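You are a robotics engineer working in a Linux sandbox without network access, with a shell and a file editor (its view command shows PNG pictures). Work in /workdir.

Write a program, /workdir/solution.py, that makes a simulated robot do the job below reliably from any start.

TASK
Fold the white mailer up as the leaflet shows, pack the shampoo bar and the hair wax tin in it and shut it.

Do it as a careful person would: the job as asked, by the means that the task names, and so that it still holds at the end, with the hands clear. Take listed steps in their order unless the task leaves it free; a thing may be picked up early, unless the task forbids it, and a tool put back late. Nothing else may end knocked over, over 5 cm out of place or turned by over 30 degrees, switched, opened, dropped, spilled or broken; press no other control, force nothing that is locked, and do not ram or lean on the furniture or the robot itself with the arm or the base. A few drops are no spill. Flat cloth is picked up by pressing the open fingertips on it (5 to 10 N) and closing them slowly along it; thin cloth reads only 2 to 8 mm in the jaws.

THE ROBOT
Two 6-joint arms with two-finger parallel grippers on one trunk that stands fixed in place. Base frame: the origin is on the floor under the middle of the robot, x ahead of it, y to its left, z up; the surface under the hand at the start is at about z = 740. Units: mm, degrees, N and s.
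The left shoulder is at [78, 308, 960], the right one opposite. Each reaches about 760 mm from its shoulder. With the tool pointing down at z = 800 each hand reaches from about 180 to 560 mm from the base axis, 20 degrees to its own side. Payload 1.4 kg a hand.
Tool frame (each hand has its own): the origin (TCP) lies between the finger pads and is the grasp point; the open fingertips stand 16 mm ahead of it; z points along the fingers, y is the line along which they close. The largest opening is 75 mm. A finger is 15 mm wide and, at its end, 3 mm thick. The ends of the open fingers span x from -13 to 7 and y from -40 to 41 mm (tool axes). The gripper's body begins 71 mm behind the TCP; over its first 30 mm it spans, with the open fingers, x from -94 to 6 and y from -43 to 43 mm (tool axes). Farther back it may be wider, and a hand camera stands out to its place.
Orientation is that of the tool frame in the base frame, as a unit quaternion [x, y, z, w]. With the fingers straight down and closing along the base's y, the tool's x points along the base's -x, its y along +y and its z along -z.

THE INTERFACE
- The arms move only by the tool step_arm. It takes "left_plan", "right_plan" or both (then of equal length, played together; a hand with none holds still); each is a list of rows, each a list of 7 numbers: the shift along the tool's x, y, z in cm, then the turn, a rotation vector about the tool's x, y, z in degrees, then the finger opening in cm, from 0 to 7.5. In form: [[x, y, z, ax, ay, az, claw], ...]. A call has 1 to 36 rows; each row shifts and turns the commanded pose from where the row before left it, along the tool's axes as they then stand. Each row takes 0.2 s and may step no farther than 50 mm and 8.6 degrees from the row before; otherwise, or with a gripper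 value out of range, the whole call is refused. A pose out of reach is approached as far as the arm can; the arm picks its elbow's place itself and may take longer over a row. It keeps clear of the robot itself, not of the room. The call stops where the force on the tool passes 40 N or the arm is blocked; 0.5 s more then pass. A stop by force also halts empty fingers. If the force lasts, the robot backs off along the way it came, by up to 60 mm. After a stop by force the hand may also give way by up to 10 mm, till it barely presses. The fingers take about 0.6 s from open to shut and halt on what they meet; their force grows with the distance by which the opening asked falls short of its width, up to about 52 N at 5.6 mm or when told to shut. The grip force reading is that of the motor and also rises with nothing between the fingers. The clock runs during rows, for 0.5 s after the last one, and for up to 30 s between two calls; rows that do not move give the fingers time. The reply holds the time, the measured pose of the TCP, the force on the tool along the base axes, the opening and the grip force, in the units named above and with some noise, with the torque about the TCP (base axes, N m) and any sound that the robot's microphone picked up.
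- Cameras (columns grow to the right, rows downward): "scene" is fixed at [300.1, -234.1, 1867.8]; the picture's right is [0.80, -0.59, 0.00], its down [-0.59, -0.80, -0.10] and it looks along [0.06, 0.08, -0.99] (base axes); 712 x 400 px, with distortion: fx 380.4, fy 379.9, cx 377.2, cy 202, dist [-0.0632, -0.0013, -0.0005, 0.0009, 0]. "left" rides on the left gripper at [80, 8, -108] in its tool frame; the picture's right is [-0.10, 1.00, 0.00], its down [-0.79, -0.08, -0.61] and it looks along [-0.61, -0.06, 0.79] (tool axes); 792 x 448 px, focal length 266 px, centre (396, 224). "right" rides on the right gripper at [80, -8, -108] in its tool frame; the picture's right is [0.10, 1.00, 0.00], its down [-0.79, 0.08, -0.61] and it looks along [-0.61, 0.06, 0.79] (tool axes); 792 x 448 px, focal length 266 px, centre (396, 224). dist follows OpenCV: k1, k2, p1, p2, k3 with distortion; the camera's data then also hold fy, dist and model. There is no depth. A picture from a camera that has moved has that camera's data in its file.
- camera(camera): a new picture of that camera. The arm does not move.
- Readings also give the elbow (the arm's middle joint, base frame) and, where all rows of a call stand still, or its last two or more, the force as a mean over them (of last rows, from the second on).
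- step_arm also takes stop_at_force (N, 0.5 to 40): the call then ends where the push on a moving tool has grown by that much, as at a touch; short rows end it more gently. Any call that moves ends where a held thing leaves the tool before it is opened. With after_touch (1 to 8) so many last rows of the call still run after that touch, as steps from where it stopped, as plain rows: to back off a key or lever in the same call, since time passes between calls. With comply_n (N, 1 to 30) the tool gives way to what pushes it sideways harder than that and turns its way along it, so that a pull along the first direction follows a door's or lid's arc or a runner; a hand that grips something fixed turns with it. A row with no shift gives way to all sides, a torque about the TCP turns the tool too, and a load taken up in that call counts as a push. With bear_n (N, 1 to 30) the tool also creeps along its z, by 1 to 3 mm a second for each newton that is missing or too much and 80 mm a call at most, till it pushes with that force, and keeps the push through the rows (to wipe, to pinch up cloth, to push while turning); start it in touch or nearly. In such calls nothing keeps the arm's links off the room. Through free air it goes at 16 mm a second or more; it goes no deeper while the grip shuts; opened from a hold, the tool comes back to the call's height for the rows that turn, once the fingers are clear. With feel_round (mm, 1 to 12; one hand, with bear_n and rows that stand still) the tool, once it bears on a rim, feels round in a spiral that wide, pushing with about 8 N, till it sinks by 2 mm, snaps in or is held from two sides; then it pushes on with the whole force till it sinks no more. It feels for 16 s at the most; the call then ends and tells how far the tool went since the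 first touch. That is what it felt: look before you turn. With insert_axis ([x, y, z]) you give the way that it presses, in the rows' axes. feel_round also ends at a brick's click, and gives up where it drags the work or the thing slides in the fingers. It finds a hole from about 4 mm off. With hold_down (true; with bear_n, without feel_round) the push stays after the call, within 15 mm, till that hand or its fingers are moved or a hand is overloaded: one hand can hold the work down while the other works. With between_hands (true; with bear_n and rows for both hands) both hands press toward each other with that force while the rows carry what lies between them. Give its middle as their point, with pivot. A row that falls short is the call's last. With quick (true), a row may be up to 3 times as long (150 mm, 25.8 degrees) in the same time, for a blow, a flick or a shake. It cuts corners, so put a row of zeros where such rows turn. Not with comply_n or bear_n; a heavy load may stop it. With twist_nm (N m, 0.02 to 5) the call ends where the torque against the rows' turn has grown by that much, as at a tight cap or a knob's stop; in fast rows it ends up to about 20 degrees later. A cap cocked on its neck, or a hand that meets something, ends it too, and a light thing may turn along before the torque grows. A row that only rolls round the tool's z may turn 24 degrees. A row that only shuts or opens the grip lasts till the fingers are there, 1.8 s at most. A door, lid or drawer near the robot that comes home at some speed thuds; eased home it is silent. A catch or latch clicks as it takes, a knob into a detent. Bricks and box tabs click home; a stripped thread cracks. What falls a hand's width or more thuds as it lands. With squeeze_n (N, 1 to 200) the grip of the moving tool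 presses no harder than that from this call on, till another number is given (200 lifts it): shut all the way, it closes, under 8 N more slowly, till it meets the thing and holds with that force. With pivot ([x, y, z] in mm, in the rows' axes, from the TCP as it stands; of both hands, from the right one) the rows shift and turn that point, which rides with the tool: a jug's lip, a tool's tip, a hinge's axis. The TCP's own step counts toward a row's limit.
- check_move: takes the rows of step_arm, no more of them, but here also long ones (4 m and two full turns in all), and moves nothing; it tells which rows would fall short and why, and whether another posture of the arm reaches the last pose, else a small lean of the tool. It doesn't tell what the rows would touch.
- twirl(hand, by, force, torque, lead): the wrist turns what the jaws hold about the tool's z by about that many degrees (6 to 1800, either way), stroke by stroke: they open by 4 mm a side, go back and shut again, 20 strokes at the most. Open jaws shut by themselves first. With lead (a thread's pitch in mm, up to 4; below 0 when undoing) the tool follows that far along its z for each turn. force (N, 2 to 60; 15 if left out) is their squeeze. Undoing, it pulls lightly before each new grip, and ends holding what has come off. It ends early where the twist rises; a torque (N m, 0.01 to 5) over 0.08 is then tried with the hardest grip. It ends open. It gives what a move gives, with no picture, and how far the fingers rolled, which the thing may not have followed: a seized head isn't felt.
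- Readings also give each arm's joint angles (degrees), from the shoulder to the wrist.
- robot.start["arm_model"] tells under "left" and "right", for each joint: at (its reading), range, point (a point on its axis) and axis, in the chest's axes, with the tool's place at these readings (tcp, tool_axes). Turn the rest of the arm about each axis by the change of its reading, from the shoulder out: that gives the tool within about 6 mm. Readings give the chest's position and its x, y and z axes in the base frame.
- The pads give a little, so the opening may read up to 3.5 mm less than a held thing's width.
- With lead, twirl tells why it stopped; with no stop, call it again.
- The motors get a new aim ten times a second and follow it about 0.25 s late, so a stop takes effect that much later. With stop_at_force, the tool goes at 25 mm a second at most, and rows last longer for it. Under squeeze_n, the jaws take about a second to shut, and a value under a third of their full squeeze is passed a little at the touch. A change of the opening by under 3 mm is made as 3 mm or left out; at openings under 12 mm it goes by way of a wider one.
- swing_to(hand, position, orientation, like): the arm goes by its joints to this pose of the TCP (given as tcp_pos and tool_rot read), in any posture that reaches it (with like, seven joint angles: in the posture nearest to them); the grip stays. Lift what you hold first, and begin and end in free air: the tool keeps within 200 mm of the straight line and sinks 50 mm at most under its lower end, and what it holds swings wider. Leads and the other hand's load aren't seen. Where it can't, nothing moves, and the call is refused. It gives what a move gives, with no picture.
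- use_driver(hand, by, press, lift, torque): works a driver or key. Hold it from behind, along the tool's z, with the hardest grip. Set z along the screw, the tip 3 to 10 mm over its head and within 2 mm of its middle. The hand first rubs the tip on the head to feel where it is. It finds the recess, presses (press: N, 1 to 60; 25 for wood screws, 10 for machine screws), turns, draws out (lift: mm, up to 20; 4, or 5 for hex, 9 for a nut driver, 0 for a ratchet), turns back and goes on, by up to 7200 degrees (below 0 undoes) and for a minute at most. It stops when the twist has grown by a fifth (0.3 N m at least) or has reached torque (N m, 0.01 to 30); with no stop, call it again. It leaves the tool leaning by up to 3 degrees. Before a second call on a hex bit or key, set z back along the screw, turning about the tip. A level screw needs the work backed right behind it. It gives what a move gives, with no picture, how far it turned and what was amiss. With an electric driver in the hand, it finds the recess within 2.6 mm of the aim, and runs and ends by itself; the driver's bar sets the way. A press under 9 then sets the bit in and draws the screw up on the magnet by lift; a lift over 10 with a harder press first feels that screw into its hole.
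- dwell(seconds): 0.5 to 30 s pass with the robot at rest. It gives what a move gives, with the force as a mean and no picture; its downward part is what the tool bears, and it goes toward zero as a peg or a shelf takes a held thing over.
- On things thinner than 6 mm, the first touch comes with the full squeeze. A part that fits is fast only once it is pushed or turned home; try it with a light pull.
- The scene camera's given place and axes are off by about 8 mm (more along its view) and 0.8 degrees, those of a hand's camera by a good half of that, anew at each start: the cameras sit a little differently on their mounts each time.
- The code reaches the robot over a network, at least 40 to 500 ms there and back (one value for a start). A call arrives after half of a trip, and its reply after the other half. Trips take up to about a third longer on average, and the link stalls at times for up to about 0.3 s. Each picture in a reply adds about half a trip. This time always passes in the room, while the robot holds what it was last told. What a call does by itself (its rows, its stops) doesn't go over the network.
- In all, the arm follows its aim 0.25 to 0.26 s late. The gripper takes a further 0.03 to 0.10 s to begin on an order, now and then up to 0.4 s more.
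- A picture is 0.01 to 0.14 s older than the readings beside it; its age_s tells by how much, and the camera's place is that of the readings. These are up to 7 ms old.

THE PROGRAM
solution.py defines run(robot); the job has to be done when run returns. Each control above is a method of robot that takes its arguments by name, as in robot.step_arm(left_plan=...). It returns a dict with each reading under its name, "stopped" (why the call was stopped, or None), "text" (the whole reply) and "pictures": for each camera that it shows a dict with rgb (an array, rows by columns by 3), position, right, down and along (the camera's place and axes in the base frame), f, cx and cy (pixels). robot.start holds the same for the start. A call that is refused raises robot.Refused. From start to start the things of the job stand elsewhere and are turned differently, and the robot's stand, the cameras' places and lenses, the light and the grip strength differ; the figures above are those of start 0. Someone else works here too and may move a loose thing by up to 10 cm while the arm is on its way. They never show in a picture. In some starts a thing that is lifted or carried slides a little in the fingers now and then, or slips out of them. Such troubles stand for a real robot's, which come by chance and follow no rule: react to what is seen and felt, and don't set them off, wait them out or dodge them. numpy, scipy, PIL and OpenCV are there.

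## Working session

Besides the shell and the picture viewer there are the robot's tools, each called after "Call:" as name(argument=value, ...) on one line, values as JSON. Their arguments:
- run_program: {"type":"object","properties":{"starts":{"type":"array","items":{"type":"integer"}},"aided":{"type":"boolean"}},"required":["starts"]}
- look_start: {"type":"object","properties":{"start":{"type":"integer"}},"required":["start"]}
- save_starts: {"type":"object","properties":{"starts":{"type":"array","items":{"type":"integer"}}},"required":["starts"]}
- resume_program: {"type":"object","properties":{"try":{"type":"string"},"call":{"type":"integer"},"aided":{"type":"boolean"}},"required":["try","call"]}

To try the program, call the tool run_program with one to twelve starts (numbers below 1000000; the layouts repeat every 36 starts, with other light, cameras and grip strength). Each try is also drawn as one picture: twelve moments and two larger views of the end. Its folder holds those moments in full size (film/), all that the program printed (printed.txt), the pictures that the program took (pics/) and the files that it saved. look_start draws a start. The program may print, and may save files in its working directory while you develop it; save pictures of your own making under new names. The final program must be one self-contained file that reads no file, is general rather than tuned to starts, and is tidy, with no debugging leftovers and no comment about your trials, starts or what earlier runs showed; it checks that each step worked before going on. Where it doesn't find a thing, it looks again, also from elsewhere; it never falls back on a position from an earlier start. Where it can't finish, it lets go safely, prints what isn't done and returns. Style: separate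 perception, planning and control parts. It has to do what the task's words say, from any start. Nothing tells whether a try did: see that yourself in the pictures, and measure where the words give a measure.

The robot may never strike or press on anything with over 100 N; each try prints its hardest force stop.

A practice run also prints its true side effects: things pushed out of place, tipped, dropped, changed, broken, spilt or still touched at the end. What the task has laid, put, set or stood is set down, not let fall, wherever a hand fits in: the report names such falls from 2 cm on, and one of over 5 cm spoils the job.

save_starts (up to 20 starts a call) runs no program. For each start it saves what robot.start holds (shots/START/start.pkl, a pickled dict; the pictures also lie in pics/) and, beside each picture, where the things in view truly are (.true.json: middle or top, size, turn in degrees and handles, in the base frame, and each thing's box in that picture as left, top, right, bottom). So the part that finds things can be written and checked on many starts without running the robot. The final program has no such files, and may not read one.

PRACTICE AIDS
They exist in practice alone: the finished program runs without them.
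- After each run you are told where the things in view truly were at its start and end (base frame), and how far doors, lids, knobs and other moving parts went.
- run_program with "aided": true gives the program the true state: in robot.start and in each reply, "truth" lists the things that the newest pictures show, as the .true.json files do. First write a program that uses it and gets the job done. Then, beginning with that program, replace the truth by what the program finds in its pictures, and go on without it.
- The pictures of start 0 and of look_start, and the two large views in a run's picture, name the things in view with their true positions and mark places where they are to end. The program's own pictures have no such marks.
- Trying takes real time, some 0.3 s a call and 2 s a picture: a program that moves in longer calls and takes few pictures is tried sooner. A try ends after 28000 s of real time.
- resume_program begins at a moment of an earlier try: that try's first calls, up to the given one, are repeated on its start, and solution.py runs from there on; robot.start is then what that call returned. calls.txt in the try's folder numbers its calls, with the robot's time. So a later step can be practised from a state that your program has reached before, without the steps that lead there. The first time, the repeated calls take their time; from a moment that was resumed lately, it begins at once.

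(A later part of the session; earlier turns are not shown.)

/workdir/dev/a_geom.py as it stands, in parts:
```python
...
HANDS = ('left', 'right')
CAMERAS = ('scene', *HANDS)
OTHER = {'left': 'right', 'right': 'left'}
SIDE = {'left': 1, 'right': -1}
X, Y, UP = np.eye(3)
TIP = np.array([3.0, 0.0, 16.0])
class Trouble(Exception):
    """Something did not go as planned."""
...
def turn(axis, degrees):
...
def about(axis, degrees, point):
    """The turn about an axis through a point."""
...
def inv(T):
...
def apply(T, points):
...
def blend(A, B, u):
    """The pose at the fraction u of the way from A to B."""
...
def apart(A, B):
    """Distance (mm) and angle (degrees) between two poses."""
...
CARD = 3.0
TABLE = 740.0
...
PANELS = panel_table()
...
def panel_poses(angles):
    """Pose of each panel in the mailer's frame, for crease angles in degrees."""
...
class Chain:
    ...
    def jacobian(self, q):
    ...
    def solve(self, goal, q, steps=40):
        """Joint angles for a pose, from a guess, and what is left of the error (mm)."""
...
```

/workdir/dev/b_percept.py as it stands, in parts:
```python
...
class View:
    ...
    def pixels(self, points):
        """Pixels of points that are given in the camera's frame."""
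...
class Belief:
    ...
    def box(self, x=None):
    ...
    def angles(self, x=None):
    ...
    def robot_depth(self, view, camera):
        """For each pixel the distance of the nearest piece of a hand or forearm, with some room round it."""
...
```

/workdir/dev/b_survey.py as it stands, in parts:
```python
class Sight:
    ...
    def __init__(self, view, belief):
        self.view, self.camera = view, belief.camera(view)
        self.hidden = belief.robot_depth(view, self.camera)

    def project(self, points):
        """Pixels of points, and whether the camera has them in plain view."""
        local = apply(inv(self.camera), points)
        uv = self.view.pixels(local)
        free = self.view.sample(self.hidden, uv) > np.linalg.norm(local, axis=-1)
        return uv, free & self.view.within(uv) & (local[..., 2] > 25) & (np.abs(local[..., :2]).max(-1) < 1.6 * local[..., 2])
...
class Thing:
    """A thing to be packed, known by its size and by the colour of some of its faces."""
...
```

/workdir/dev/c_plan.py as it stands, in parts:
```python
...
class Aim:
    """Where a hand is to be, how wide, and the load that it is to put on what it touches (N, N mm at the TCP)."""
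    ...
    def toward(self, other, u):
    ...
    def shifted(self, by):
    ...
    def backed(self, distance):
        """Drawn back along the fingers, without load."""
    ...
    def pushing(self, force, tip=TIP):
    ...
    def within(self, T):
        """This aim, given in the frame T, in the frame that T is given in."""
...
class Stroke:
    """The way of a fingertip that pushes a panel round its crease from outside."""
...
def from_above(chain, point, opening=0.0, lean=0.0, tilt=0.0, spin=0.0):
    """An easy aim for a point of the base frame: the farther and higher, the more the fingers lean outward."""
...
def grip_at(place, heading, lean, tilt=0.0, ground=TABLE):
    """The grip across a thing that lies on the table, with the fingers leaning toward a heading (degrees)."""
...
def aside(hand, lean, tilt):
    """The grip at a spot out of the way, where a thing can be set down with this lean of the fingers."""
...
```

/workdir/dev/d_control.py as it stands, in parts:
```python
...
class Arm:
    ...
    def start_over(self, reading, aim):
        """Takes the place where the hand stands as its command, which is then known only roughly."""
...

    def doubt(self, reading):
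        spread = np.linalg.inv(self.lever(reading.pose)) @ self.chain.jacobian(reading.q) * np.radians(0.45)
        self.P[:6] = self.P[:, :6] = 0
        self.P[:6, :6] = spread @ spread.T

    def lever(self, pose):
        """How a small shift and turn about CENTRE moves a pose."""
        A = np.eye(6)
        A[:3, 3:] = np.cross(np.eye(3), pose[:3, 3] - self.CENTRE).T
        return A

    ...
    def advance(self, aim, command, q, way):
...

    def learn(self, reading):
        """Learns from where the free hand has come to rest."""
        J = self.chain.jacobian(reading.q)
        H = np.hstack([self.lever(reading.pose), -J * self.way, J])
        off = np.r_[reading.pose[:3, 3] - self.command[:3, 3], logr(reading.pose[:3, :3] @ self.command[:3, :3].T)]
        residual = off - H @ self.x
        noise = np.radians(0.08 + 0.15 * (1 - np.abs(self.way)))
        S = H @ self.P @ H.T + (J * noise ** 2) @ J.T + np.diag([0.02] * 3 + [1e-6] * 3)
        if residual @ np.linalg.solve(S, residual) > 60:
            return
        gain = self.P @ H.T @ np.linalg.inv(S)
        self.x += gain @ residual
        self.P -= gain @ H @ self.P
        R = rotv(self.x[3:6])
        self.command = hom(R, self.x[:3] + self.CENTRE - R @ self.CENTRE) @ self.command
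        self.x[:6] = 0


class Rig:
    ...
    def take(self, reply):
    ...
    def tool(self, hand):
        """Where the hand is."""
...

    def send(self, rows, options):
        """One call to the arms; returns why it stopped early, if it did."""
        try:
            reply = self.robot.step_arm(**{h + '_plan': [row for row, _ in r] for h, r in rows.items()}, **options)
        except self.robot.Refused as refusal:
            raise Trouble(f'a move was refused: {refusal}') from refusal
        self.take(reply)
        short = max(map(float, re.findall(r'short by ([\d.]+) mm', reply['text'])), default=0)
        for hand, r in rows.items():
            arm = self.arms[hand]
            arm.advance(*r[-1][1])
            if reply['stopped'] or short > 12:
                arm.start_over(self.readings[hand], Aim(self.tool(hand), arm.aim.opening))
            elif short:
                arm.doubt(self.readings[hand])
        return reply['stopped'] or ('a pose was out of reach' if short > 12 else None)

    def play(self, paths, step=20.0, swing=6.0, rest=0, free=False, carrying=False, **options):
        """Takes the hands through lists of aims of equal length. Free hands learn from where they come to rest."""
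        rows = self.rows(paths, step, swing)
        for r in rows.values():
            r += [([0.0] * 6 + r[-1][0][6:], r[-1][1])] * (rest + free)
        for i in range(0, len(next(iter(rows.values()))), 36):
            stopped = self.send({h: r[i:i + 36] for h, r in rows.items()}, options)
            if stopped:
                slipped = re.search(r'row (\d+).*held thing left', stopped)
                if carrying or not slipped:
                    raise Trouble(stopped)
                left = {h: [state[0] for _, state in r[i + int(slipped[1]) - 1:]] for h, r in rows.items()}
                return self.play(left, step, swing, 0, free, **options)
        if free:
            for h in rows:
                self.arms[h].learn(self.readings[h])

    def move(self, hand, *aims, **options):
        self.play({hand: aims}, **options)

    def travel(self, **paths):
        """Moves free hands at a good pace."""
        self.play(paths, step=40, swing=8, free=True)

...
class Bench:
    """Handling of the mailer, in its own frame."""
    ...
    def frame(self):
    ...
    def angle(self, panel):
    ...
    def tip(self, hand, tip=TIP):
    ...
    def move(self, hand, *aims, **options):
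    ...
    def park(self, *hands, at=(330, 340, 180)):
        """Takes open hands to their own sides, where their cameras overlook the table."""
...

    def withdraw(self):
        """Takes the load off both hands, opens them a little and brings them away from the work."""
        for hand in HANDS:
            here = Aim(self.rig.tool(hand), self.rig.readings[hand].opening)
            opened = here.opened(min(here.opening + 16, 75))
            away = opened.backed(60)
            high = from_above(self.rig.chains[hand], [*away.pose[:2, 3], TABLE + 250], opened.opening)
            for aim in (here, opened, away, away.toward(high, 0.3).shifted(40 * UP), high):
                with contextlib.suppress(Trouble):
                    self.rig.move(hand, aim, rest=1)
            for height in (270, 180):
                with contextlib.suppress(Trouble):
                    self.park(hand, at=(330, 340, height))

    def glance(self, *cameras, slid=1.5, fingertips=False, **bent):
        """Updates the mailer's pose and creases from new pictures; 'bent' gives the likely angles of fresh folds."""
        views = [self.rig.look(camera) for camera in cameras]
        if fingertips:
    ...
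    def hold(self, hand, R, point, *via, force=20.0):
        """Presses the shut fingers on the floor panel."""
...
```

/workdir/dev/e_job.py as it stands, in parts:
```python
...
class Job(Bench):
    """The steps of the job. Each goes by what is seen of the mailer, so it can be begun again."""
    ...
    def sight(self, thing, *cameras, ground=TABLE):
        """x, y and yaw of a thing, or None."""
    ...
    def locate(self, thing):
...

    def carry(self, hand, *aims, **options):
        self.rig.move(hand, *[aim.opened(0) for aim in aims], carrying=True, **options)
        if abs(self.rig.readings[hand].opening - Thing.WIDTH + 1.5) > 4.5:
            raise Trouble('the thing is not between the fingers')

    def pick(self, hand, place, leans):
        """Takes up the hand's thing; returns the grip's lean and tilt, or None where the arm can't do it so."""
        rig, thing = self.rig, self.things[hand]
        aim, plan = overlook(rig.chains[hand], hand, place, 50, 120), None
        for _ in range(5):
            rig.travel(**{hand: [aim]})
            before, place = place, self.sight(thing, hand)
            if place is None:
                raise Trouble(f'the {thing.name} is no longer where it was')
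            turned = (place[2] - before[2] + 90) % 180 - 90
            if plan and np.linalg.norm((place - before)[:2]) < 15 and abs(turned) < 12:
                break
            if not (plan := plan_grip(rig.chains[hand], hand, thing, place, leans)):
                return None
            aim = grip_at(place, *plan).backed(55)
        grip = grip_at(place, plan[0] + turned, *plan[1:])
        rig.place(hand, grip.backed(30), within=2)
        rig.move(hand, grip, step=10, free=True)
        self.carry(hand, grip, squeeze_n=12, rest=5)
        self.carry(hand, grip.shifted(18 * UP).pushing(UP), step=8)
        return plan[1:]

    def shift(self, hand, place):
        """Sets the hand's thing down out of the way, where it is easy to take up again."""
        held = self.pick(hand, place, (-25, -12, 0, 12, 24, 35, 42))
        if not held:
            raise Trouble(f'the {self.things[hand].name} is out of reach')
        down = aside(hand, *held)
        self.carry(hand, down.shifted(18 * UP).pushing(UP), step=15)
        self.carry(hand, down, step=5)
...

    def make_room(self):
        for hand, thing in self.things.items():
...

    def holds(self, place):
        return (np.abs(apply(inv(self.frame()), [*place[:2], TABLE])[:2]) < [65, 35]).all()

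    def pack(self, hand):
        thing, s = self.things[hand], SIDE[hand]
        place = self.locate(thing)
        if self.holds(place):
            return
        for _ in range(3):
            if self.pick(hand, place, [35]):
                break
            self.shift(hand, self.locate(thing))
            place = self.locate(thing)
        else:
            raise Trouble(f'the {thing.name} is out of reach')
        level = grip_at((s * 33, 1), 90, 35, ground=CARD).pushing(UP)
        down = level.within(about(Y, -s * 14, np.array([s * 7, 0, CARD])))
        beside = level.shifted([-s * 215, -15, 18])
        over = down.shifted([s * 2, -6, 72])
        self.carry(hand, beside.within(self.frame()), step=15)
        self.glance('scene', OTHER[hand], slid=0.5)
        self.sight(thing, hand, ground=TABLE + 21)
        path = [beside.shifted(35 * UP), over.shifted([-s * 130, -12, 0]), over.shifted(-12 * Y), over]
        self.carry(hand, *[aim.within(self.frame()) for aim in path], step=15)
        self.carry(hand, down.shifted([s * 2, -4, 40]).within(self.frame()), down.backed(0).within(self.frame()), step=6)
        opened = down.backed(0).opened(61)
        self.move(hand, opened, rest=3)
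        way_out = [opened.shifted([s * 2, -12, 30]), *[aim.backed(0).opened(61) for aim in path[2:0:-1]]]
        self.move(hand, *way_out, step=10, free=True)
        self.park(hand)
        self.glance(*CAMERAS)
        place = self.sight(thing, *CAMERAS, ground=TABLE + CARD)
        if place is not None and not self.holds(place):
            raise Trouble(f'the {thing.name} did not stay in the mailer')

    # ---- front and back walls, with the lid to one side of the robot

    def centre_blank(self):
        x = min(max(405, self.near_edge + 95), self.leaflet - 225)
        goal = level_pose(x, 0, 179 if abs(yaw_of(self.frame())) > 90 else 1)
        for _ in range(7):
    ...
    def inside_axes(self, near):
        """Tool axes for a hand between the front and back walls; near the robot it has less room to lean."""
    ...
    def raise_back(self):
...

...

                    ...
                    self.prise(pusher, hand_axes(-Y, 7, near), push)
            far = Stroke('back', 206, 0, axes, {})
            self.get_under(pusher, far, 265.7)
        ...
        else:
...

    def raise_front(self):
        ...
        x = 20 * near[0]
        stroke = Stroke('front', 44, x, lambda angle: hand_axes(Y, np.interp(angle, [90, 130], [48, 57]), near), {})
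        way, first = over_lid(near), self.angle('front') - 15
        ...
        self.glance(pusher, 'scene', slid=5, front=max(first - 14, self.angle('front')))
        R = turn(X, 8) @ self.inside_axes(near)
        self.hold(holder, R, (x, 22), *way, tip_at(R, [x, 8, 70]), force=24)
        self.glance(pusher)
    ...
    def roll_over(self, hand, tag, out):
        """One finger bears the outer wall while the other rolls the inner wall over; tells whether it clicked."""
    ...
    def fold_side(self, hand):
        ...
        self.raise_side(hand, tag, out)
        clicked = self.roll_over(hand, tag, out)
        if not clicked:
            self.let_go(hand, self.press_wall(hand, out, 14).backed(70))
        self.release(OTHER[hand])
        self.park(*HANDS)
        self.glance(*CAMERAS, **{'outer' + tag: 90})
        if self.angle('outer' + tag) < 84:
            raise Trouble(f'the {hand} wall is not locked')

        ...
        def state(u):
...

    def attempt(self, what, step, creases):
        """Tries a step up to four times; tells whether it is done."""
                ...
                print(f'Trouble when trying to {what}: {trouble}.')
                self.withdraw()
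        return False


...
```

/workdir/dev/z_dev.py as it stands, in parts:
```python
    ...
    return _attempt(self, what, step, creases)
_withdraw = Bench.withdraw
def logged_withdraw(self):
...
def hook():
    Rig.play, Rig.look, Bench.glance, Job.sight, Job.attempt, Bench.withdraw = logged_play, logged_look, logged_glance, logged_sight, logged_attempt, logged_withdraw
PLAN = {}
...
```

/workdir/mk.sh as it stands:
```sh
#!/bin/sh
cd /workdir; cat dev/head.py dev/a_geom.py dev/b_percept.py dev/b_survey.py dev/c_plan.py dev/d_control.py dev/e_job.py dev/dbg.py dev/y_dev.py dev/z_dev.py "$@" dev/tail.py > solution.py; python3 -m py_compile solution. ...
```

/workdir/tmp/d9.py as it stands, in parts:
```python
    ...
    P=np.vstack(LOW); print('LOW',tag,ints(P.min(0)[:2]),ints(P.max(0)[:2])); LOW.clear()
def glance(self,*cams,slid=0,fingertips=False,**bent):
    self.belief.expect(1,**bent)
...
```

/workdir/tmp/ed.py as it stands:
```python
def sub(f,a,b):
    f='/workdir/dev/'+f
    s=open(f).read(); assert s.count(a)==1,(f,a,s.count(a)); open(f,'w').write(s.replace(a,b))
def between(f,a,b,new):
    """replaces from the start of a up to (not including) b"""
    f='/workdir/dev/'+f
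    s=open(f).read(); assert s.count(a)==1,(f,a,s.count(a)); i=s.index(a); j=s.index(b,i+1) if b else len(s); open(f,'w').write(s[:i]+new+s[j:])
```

View /workdir/tmp/a.png

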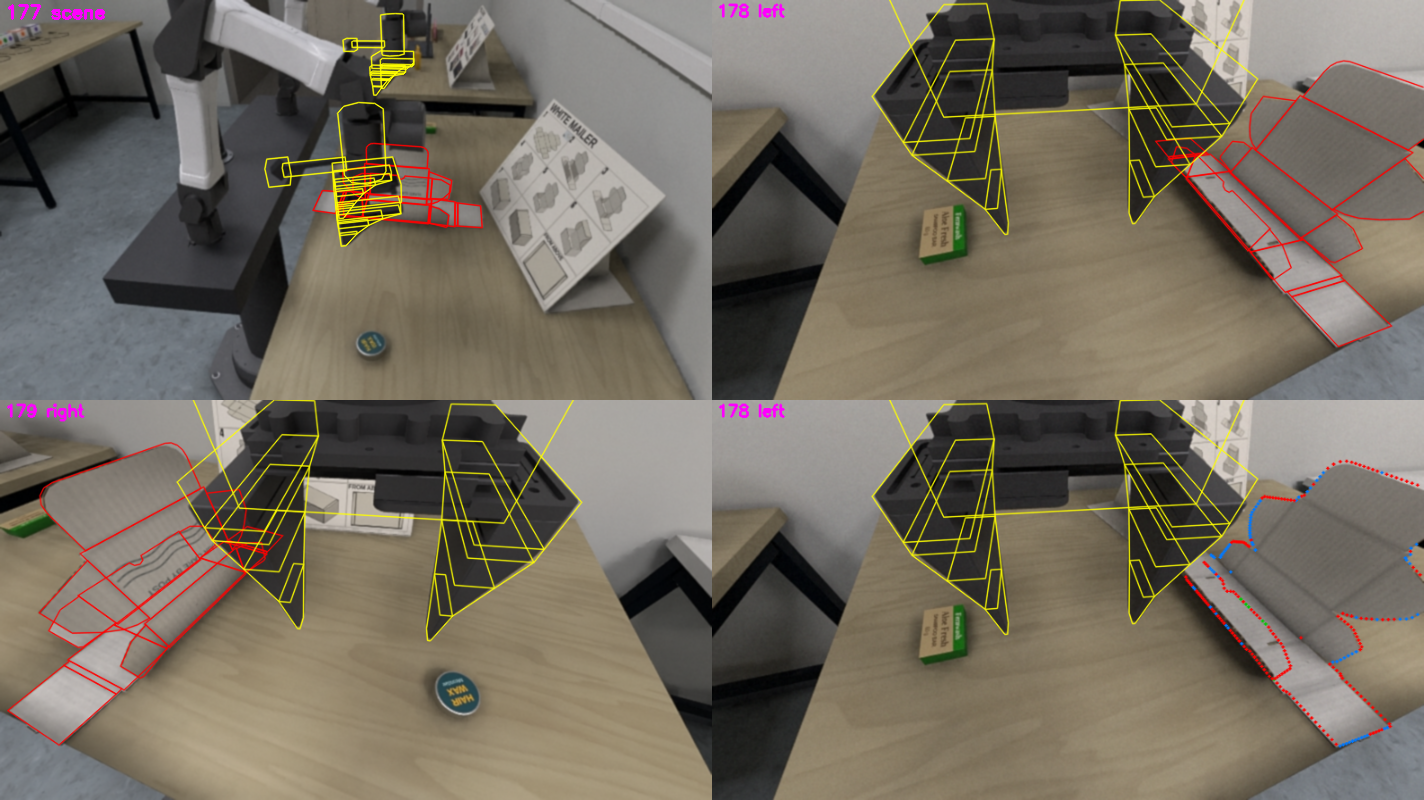

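```bash
cd /workdir && cp -r dev tmp/dev_backup_075 && cat > tmp/e76.py <<'EOF'
exec(open('/workdir/tmp/ed.py').read())
# ---- control
between('d_control.py','    def doubt(self, reading):','    def lever(','''    def doubt(self, reading, shift=0.0):
        """Allows for the command being off by a little of each joint's angle, and by a shift (mm)."""
        spread = np.linalg.inv(self.lever(reading.pose)) @ self.chain.jacobian(reading.q) * np.radians(0.45)
        self.P[:6, :6] += spread @ spread.T + np.diag([shift] * 3 + [shift / 400] * 3) ** 2

''')
sub('d_control.py','''    def learn(self, reading):
        """Learns from where the free hand has come to rest."""''','''    def learn(self, reading, in_the_open=False):
        """Learns from where the free hand has come to rest. Near the work, a large error means that it touches."""''')
sub('d_control.py','''        if residual @ np.linalg.solve(S, residual) > 60:
            return
''','''        if residual @ np.linalg.solve(S, residual) > 60:
            if in_the_open:
                self.doubt(reading, np.linalg.norm(residual[:3]) + 400 * np.linalg.norm(residual[3:]))
                self.learn(reading)
            return
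''')
between('d_control.py','    def send(self, rows, options):','    def move(self, hand, *aims, **options):\n        self.play(','''    def send(self, rows, options):
        """One call to the arms; returns the number of rows that ran, why it was stopped, and how far it fell short."""
        try:
            reply = self.robot.step_arm(**{h + '_plan': [row for row, _ in r] for h, r in rows.items()}, **options)
        except self.robot.Refused as refusal:
            raise Trouble(f'a move was refused: {refusal}') from refusal
        self.take(reply)
        stopped = reply['stopped']
        shortfalls = re.findall(r'(left|right) hand out of reach.*?row (\\d+).*?short by ([\\d.]+) mm', reply['text'])
        ends = [row for _, row, _ in shortfalls] + re.findall(r'row (\\d+)', stopped or '')
        done = min(len(next(iter(rows.values()))), *map(int, ends), 36)
        short = {h: float(mm) for h, _, mm in shortfalls}
        for hand, r in rows.items():
            arm, (aim, command, q, way) = self.arms[hand], r[done - 1][1]
            if hand in short:
                before = r[done - 2][1][1] if done > 1 else arm.command
                command = blend(command, before, min(1, short[hand] / (apart(command, before)[0] + 1e-6)))
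                arm.doubt(self.readings[hand], short[hand] / 2)
            arm.advance(aim, command, q, way)
        if stopped:
            for hand, arm in self.arms.items():
                arm.start_over(self.readings[hand], Aim(self.tool(hand), arm.aim.opening))
        return done, stopped, max(short.values(), default=0)

    def play(self, paths, step=20.0, swing=6.0, rest=0, free=False, carrying=False, **options):
        """Takes the hands through lists of aims of equal length. Free hands learn from where they come to rest."""
        rows = self.rows(paths, step, swing)
        for r in rows.values():
            r += [([0.0] * 6 + r[-1][0][6:], r[-1][1])] * (rest + free)
        resting = {h: arm.aim for h, arm in self.arms.items() if h not in paths}
        while len(next(iter(rows.values()))):
            done, stopped, short = self.send({h: r[:36] for h, r in rows.items()}, options)
            if short > 12:
                raise Trouble('a pose was out of reach')
            if stopped and (carrying or 'held thing left' not in stopped):
                raise Trouble(stopped)
            if stopped:
                for hand, aim in resting.items():
                    self.move(hand, aim)
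            rows = {h: r[done - bool(stopped):] for h, r in rows.items()}
            if stopped or short:
                rows = self.rows({h: [state[0] for _, state in r] for h, r in rows.items()}, step, swing)
        if free:
            for hand in paths:
                self.arms[hand].learn(self.readings[hand], apply(self.tool(hand), TIP)[2] > TABLE + 170)

''')
between('d_control.py','    def withdraw(self):','    def glance(','''    def withdraw(self):
        """Takes the load off both hands, opens them a little and brings them away from the work."""
        for hand in HANDS:
            here = Aim(self.rig.tool(hand), self.rig.readings[hand].opening)
            opened = here.opened(min(here.opening + 16, 75))
            away = opened.backed(60)
            high = from_above(self.rig.chains[hand], [*away.pose[:2, 3], TABLE + 245], opened.opening, 12)
            near_work = np.linalg.norm(self.tip(hand)[:2]) < 280
            way_out = [away, away.toward(high, 0.3).shifted(40 * UP), high] if near_work else [opened.shifted(30 * UP)]
            for aim in (here, opened, *way_out):
                with contextlib.suppress(Trouble):
                    self.rig.move(hand, aim, rest=1)
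            for height in (255, 180)[not near_work:]:
                with contextlib.suppress(Trouble):
                    self.park(hand, at=(330, 340, height))

''')
# ---- survey
sub('b_survey.py','''        self.hidden = belief.robot_depth(view, self.camera)
''','''        self.hidden = belief.robot_depth(view, self.camera)
        for name, pose in panel_poses(belief.angles()).items():
            corners = apply(belief.box() @ pose, [(x, y, 0) for x, y in PANELS[name][3]])
            local = apply(inv(self.camera), np.maximum(corners, [-np.inf, -np.inf, TABLE + 15]))
            if corners[:, 2].max() > TABLE + 25 and local[:, 2].min() > 15:
                cv2.fillPoly(self.hidden, [np.clip(view.pixels(local), -5e3, 5e3).astype(np.int32)], 0)
''')
# ---- job
between('e_job.py','    def carry(self, hand','    def pick(','''    def is_holding(self, hand):
        return self.rig.aim(hand).opening == 0 and abs(self.rig.readings[hand].opening - Thing.WIDTH + 1.5) < 4.5

    def carry(self, hand, *aims, **options):
        self.rig.move(hand, *[aim.opened(0) for aim in aims], carrying=True, **options)
        if not self.is_holding(hand):
            raise Trouble('the thing is not between the fingers')

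''')
sub('e_job.py','''        self.carry(hand, grip, squeeze_n=12, rest=5)
''','''        rig.move(hand, grip.opened(0), squeeze_n=12, rest=6)
        self.carry(hand, grip, rest=3)
''')
between('e_job.py','    def shift(self, hand, place):','    def make_room(','''    def set_aside(self, hand, lean, tilt=0.0):
        """Sets down what the hand holds, out of the way and where it is easy to take up again."""
        down = aside(hand, lean, tilt)
        self.carry(hand, down.shifted(18 * UP).pushing(UP), step=15)
        self.carry(hand, down, step=5)
        self.rig.move(hand, down, rest=3)
        self.rig.move(hand, down.backed(60), free=True)
        self.park(hand)

    def shift(self, hand, place):
        held = self.pick(hand, place, (-25, -12, 0, 12, 24, 35, 42))
        if not held:
            raise Trouble(f'the {self.things[hand].name} is out of reach')
        self.set_aside(hand, *held)

''')
between('e_job.py','    def holds(self, place):','    # ---- front and back walls','''    def holds(self, place):
        return (np.abs(apply(inv(self.frame()), [*place[:2], TABLE])[:2]) < [95, 65]).all()

    def fetch(self, hand, beside):
        """Brings the hand's thing next to the mailer; tells whether it is there and sits well in the fingers."""
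        thing = self.things[hand]
        if not self.pick(hand, self.locate(thing), [35]):
            self.shift(hand, self.locate(thing))
            return False
        self.carry(hand, beside.within(self.frame()), step=15)
        self.glance('scene', OTHER[hand], slid=0.5)
        place = self.sight(thing, hand, ground=TABLE + 21)
        if place is not None and abs((apply(inv(self.frame()), [*place[:2], TABLE]) - self.tip(hand))[1]) > 9:
            self.set_aside(hand, 35)
            return False
        return True

    def pack(self, hand):
        thing, s = self.things[hand], SIDE[hand]
        if self.holds(self.locate(thing)):
            return
        level = grip_at((s * 33, 1), 90, 35, ground=CARD).pushing(UP)
        down = level.within(about(Y, -s * 14, np.array([s * 7, 0, CARD])))
        beside, over = level.shifted([-s * 215, -15, 18]), down.shifted([s * 2, -6, 72])
        if not any(self.fetch(hand, beside) for _ in range(3)):
            raise Trouble(f'the {thing.name} could not be gripped well')
        path = [beside.shifted(35 * UP), over.shifted([-s * 130, -12, 0]), over.shifted(-12 * Y), over]
        self.carry(hand, *[aim.within(self.frame()) for aim in path], step=15)
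        self.carry(hand, *[aim.within(self.frame()) for aim in (down.shifted([s * 2, -4, 40]), down.backed(0))], step=6)
        opened = down.backed(0).opened(61)
        self.move(hand, opened, rest=3)
        way_out = [opened.shifted([s * 2, -12, 30]), *[aim.backed(0).opened(61) for aim in path[2:0:-1]]]
        self.move(hand, *way_out, step=10, free=True)
        self.park(hand)
        self.glance(*CAMERAS)
        place = self.sight(thing, *CAMERAS, ground=TABLE + CARD)
        if place is not None and not self.holds(place):
            raise Trouble(f'the {thing.name} did not stay in the mailer')

''')
sub('e_job.py',"far = Stroke('back', 206, 0, axes, {})","far = Stroke('back', 196, 0, axes, {})")
sub('e_job.py',"stroke = Stroke('front', 44, x,","stroke = Stroke('front', 39, x,")
sub('e_job.py',"""        R = turn(X, 8) @ self.inside_axes(near)
        self.hold(holder, R, (x, 22),""","""        R = turn(X, 5) @ self.inside_axes(near)
        self.hold(holder, R, (x, 23),""")
sub('e_job.py',"""        self.glance(*CAMERAS, **{'outer' + tag: 90})
""","""        self.glance(*CAMERAS, **({} if self.rig.clicked else {'outer' + tag: 90}))
""")
sub('e_job.py',"""        clicked = self.roll_over(hand, tag, out)
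        if not clicked:
""","""        if not self.roll_over(hand, tag, out):
""")
sub('e_job.py',"""        if self.angle('outer' + tag) < 84:
""","""        if not self.rig.clicked and self.angle('outer' + tag) < 84:
""")
sub('e_job.py',"""    def attempt(self, what, step, creases):""","""    def break_off(self):
        \"\"\"Sets down what is being carried and takes the hands away.\"\"\"
        for hand in filter(self.is_holding, HANDS):
            with contextlib.suppress(Trouble):
                if np.abs(self.tip(hand)[:2]).max() < 150:
                    high = self.aim(hand).shifted((95 - self.tip(hand)[2]) * UP)
                    self.move(hand, high, high.shifted(-SIDE[hand] * 200 * X), step=15)
                self.set_aside(hand, 35)
        self.withdraw()

    def attempt(self, what, step, creases):""")
sub('e_job.py',"""                self.withdraw()
        return False""","""                self.break_off()
        return False""")
sub('z_dev.py','''_withdraw = Bench.withdraw''','''_withdraw = Job.break_off''')
sub('z_dev.py','Job.attempt, Bench.withdraw =','Job.attempt, Job.break_off =')
EOF
python3 tmp/e76.py && ./mk.sh && ./dry.sh tmp/d9.py 2>&1 | cut -c1-220
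```

```text
===== 351 179
<module>/raise_back:1623 margin 33 r j5@9 | r:f1-tuck -2@0
set_upright/bend:1348  margin 37 r j5@0 | l:wrist-tuck -25@9 l:f4-lid -18@9 l:body-tuck -15@8 l:f4-wingL -13@8 l:body-wingL -10@9 l:rod-tuck 3@8 l:body-lid 5@7
raise_back/set_upright:1591 margin 36 r j5@9 | l:f4-lid -16@0 l:f4-tuck -15@0 l:f4-wingL -13@0 l:rod-tuck 3@0 l:body-tuck 3@1 l:body-lid 4@1 l:body-wingL 4@1 r:body-wingL 5@11
LOW back [341 -368] [450 130]
raise_front/hold:1332  margin 25 r j4@0 | r:body-lid -1@4
raise_front/hold:1332  margin 52 r j4@0 | r:body-lid -1@0
raise_front/hold:1333  margin 54 r j4@0 | r:body-lid -0@0
<module>/raise_front:1662 margin 36 l j5@0 | l:f0-front -4@0 r:body-lid -0@0
set_upright/bend:1348  margin 37 l j5@7 | r:body-lid -0@0
raise_front/set_upright:1591 margin 37 l j5@2 | r:body-lid -0@0
raise_front/let_go:1337 margin 52 r j4@1 | r:body-lid -1@1
LOW front [322 -31] [432 212]
<module>/face_front:1687 margin 39 r j4@0 | r:stalk-tuck -8@6 r:stalk-lid -8@5 r:stalk-wingR -7@4 r:cam-wingR -6@3 r:f0-front -4@0
Traceback (most recent call last):
  File "/workdir/tmp/d9.py", line 20, in <module>
    job.raise_back(); low('back'); job.raise_front(); low('front'); job.face_front(); low('turn')
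                                                                                      ~~~^^^^^^^^
  File "/workdir/tmp/d9.py", line 12, in low
    P=np.vstack(LOW); print('LOW',tag,ints(P.min(0)[:2]),ints(P.max(0)[:2])); LOW.clear()
                                           ~~~~~^^^
ValueError: zero-size array to reduction operation minimum which has no identity
```

```bash
cd /workdir && echo '{"troubles": 2, "minutes": 60}' > tmp/plan.json && ./mk.sh
```

```text
(no output)
```

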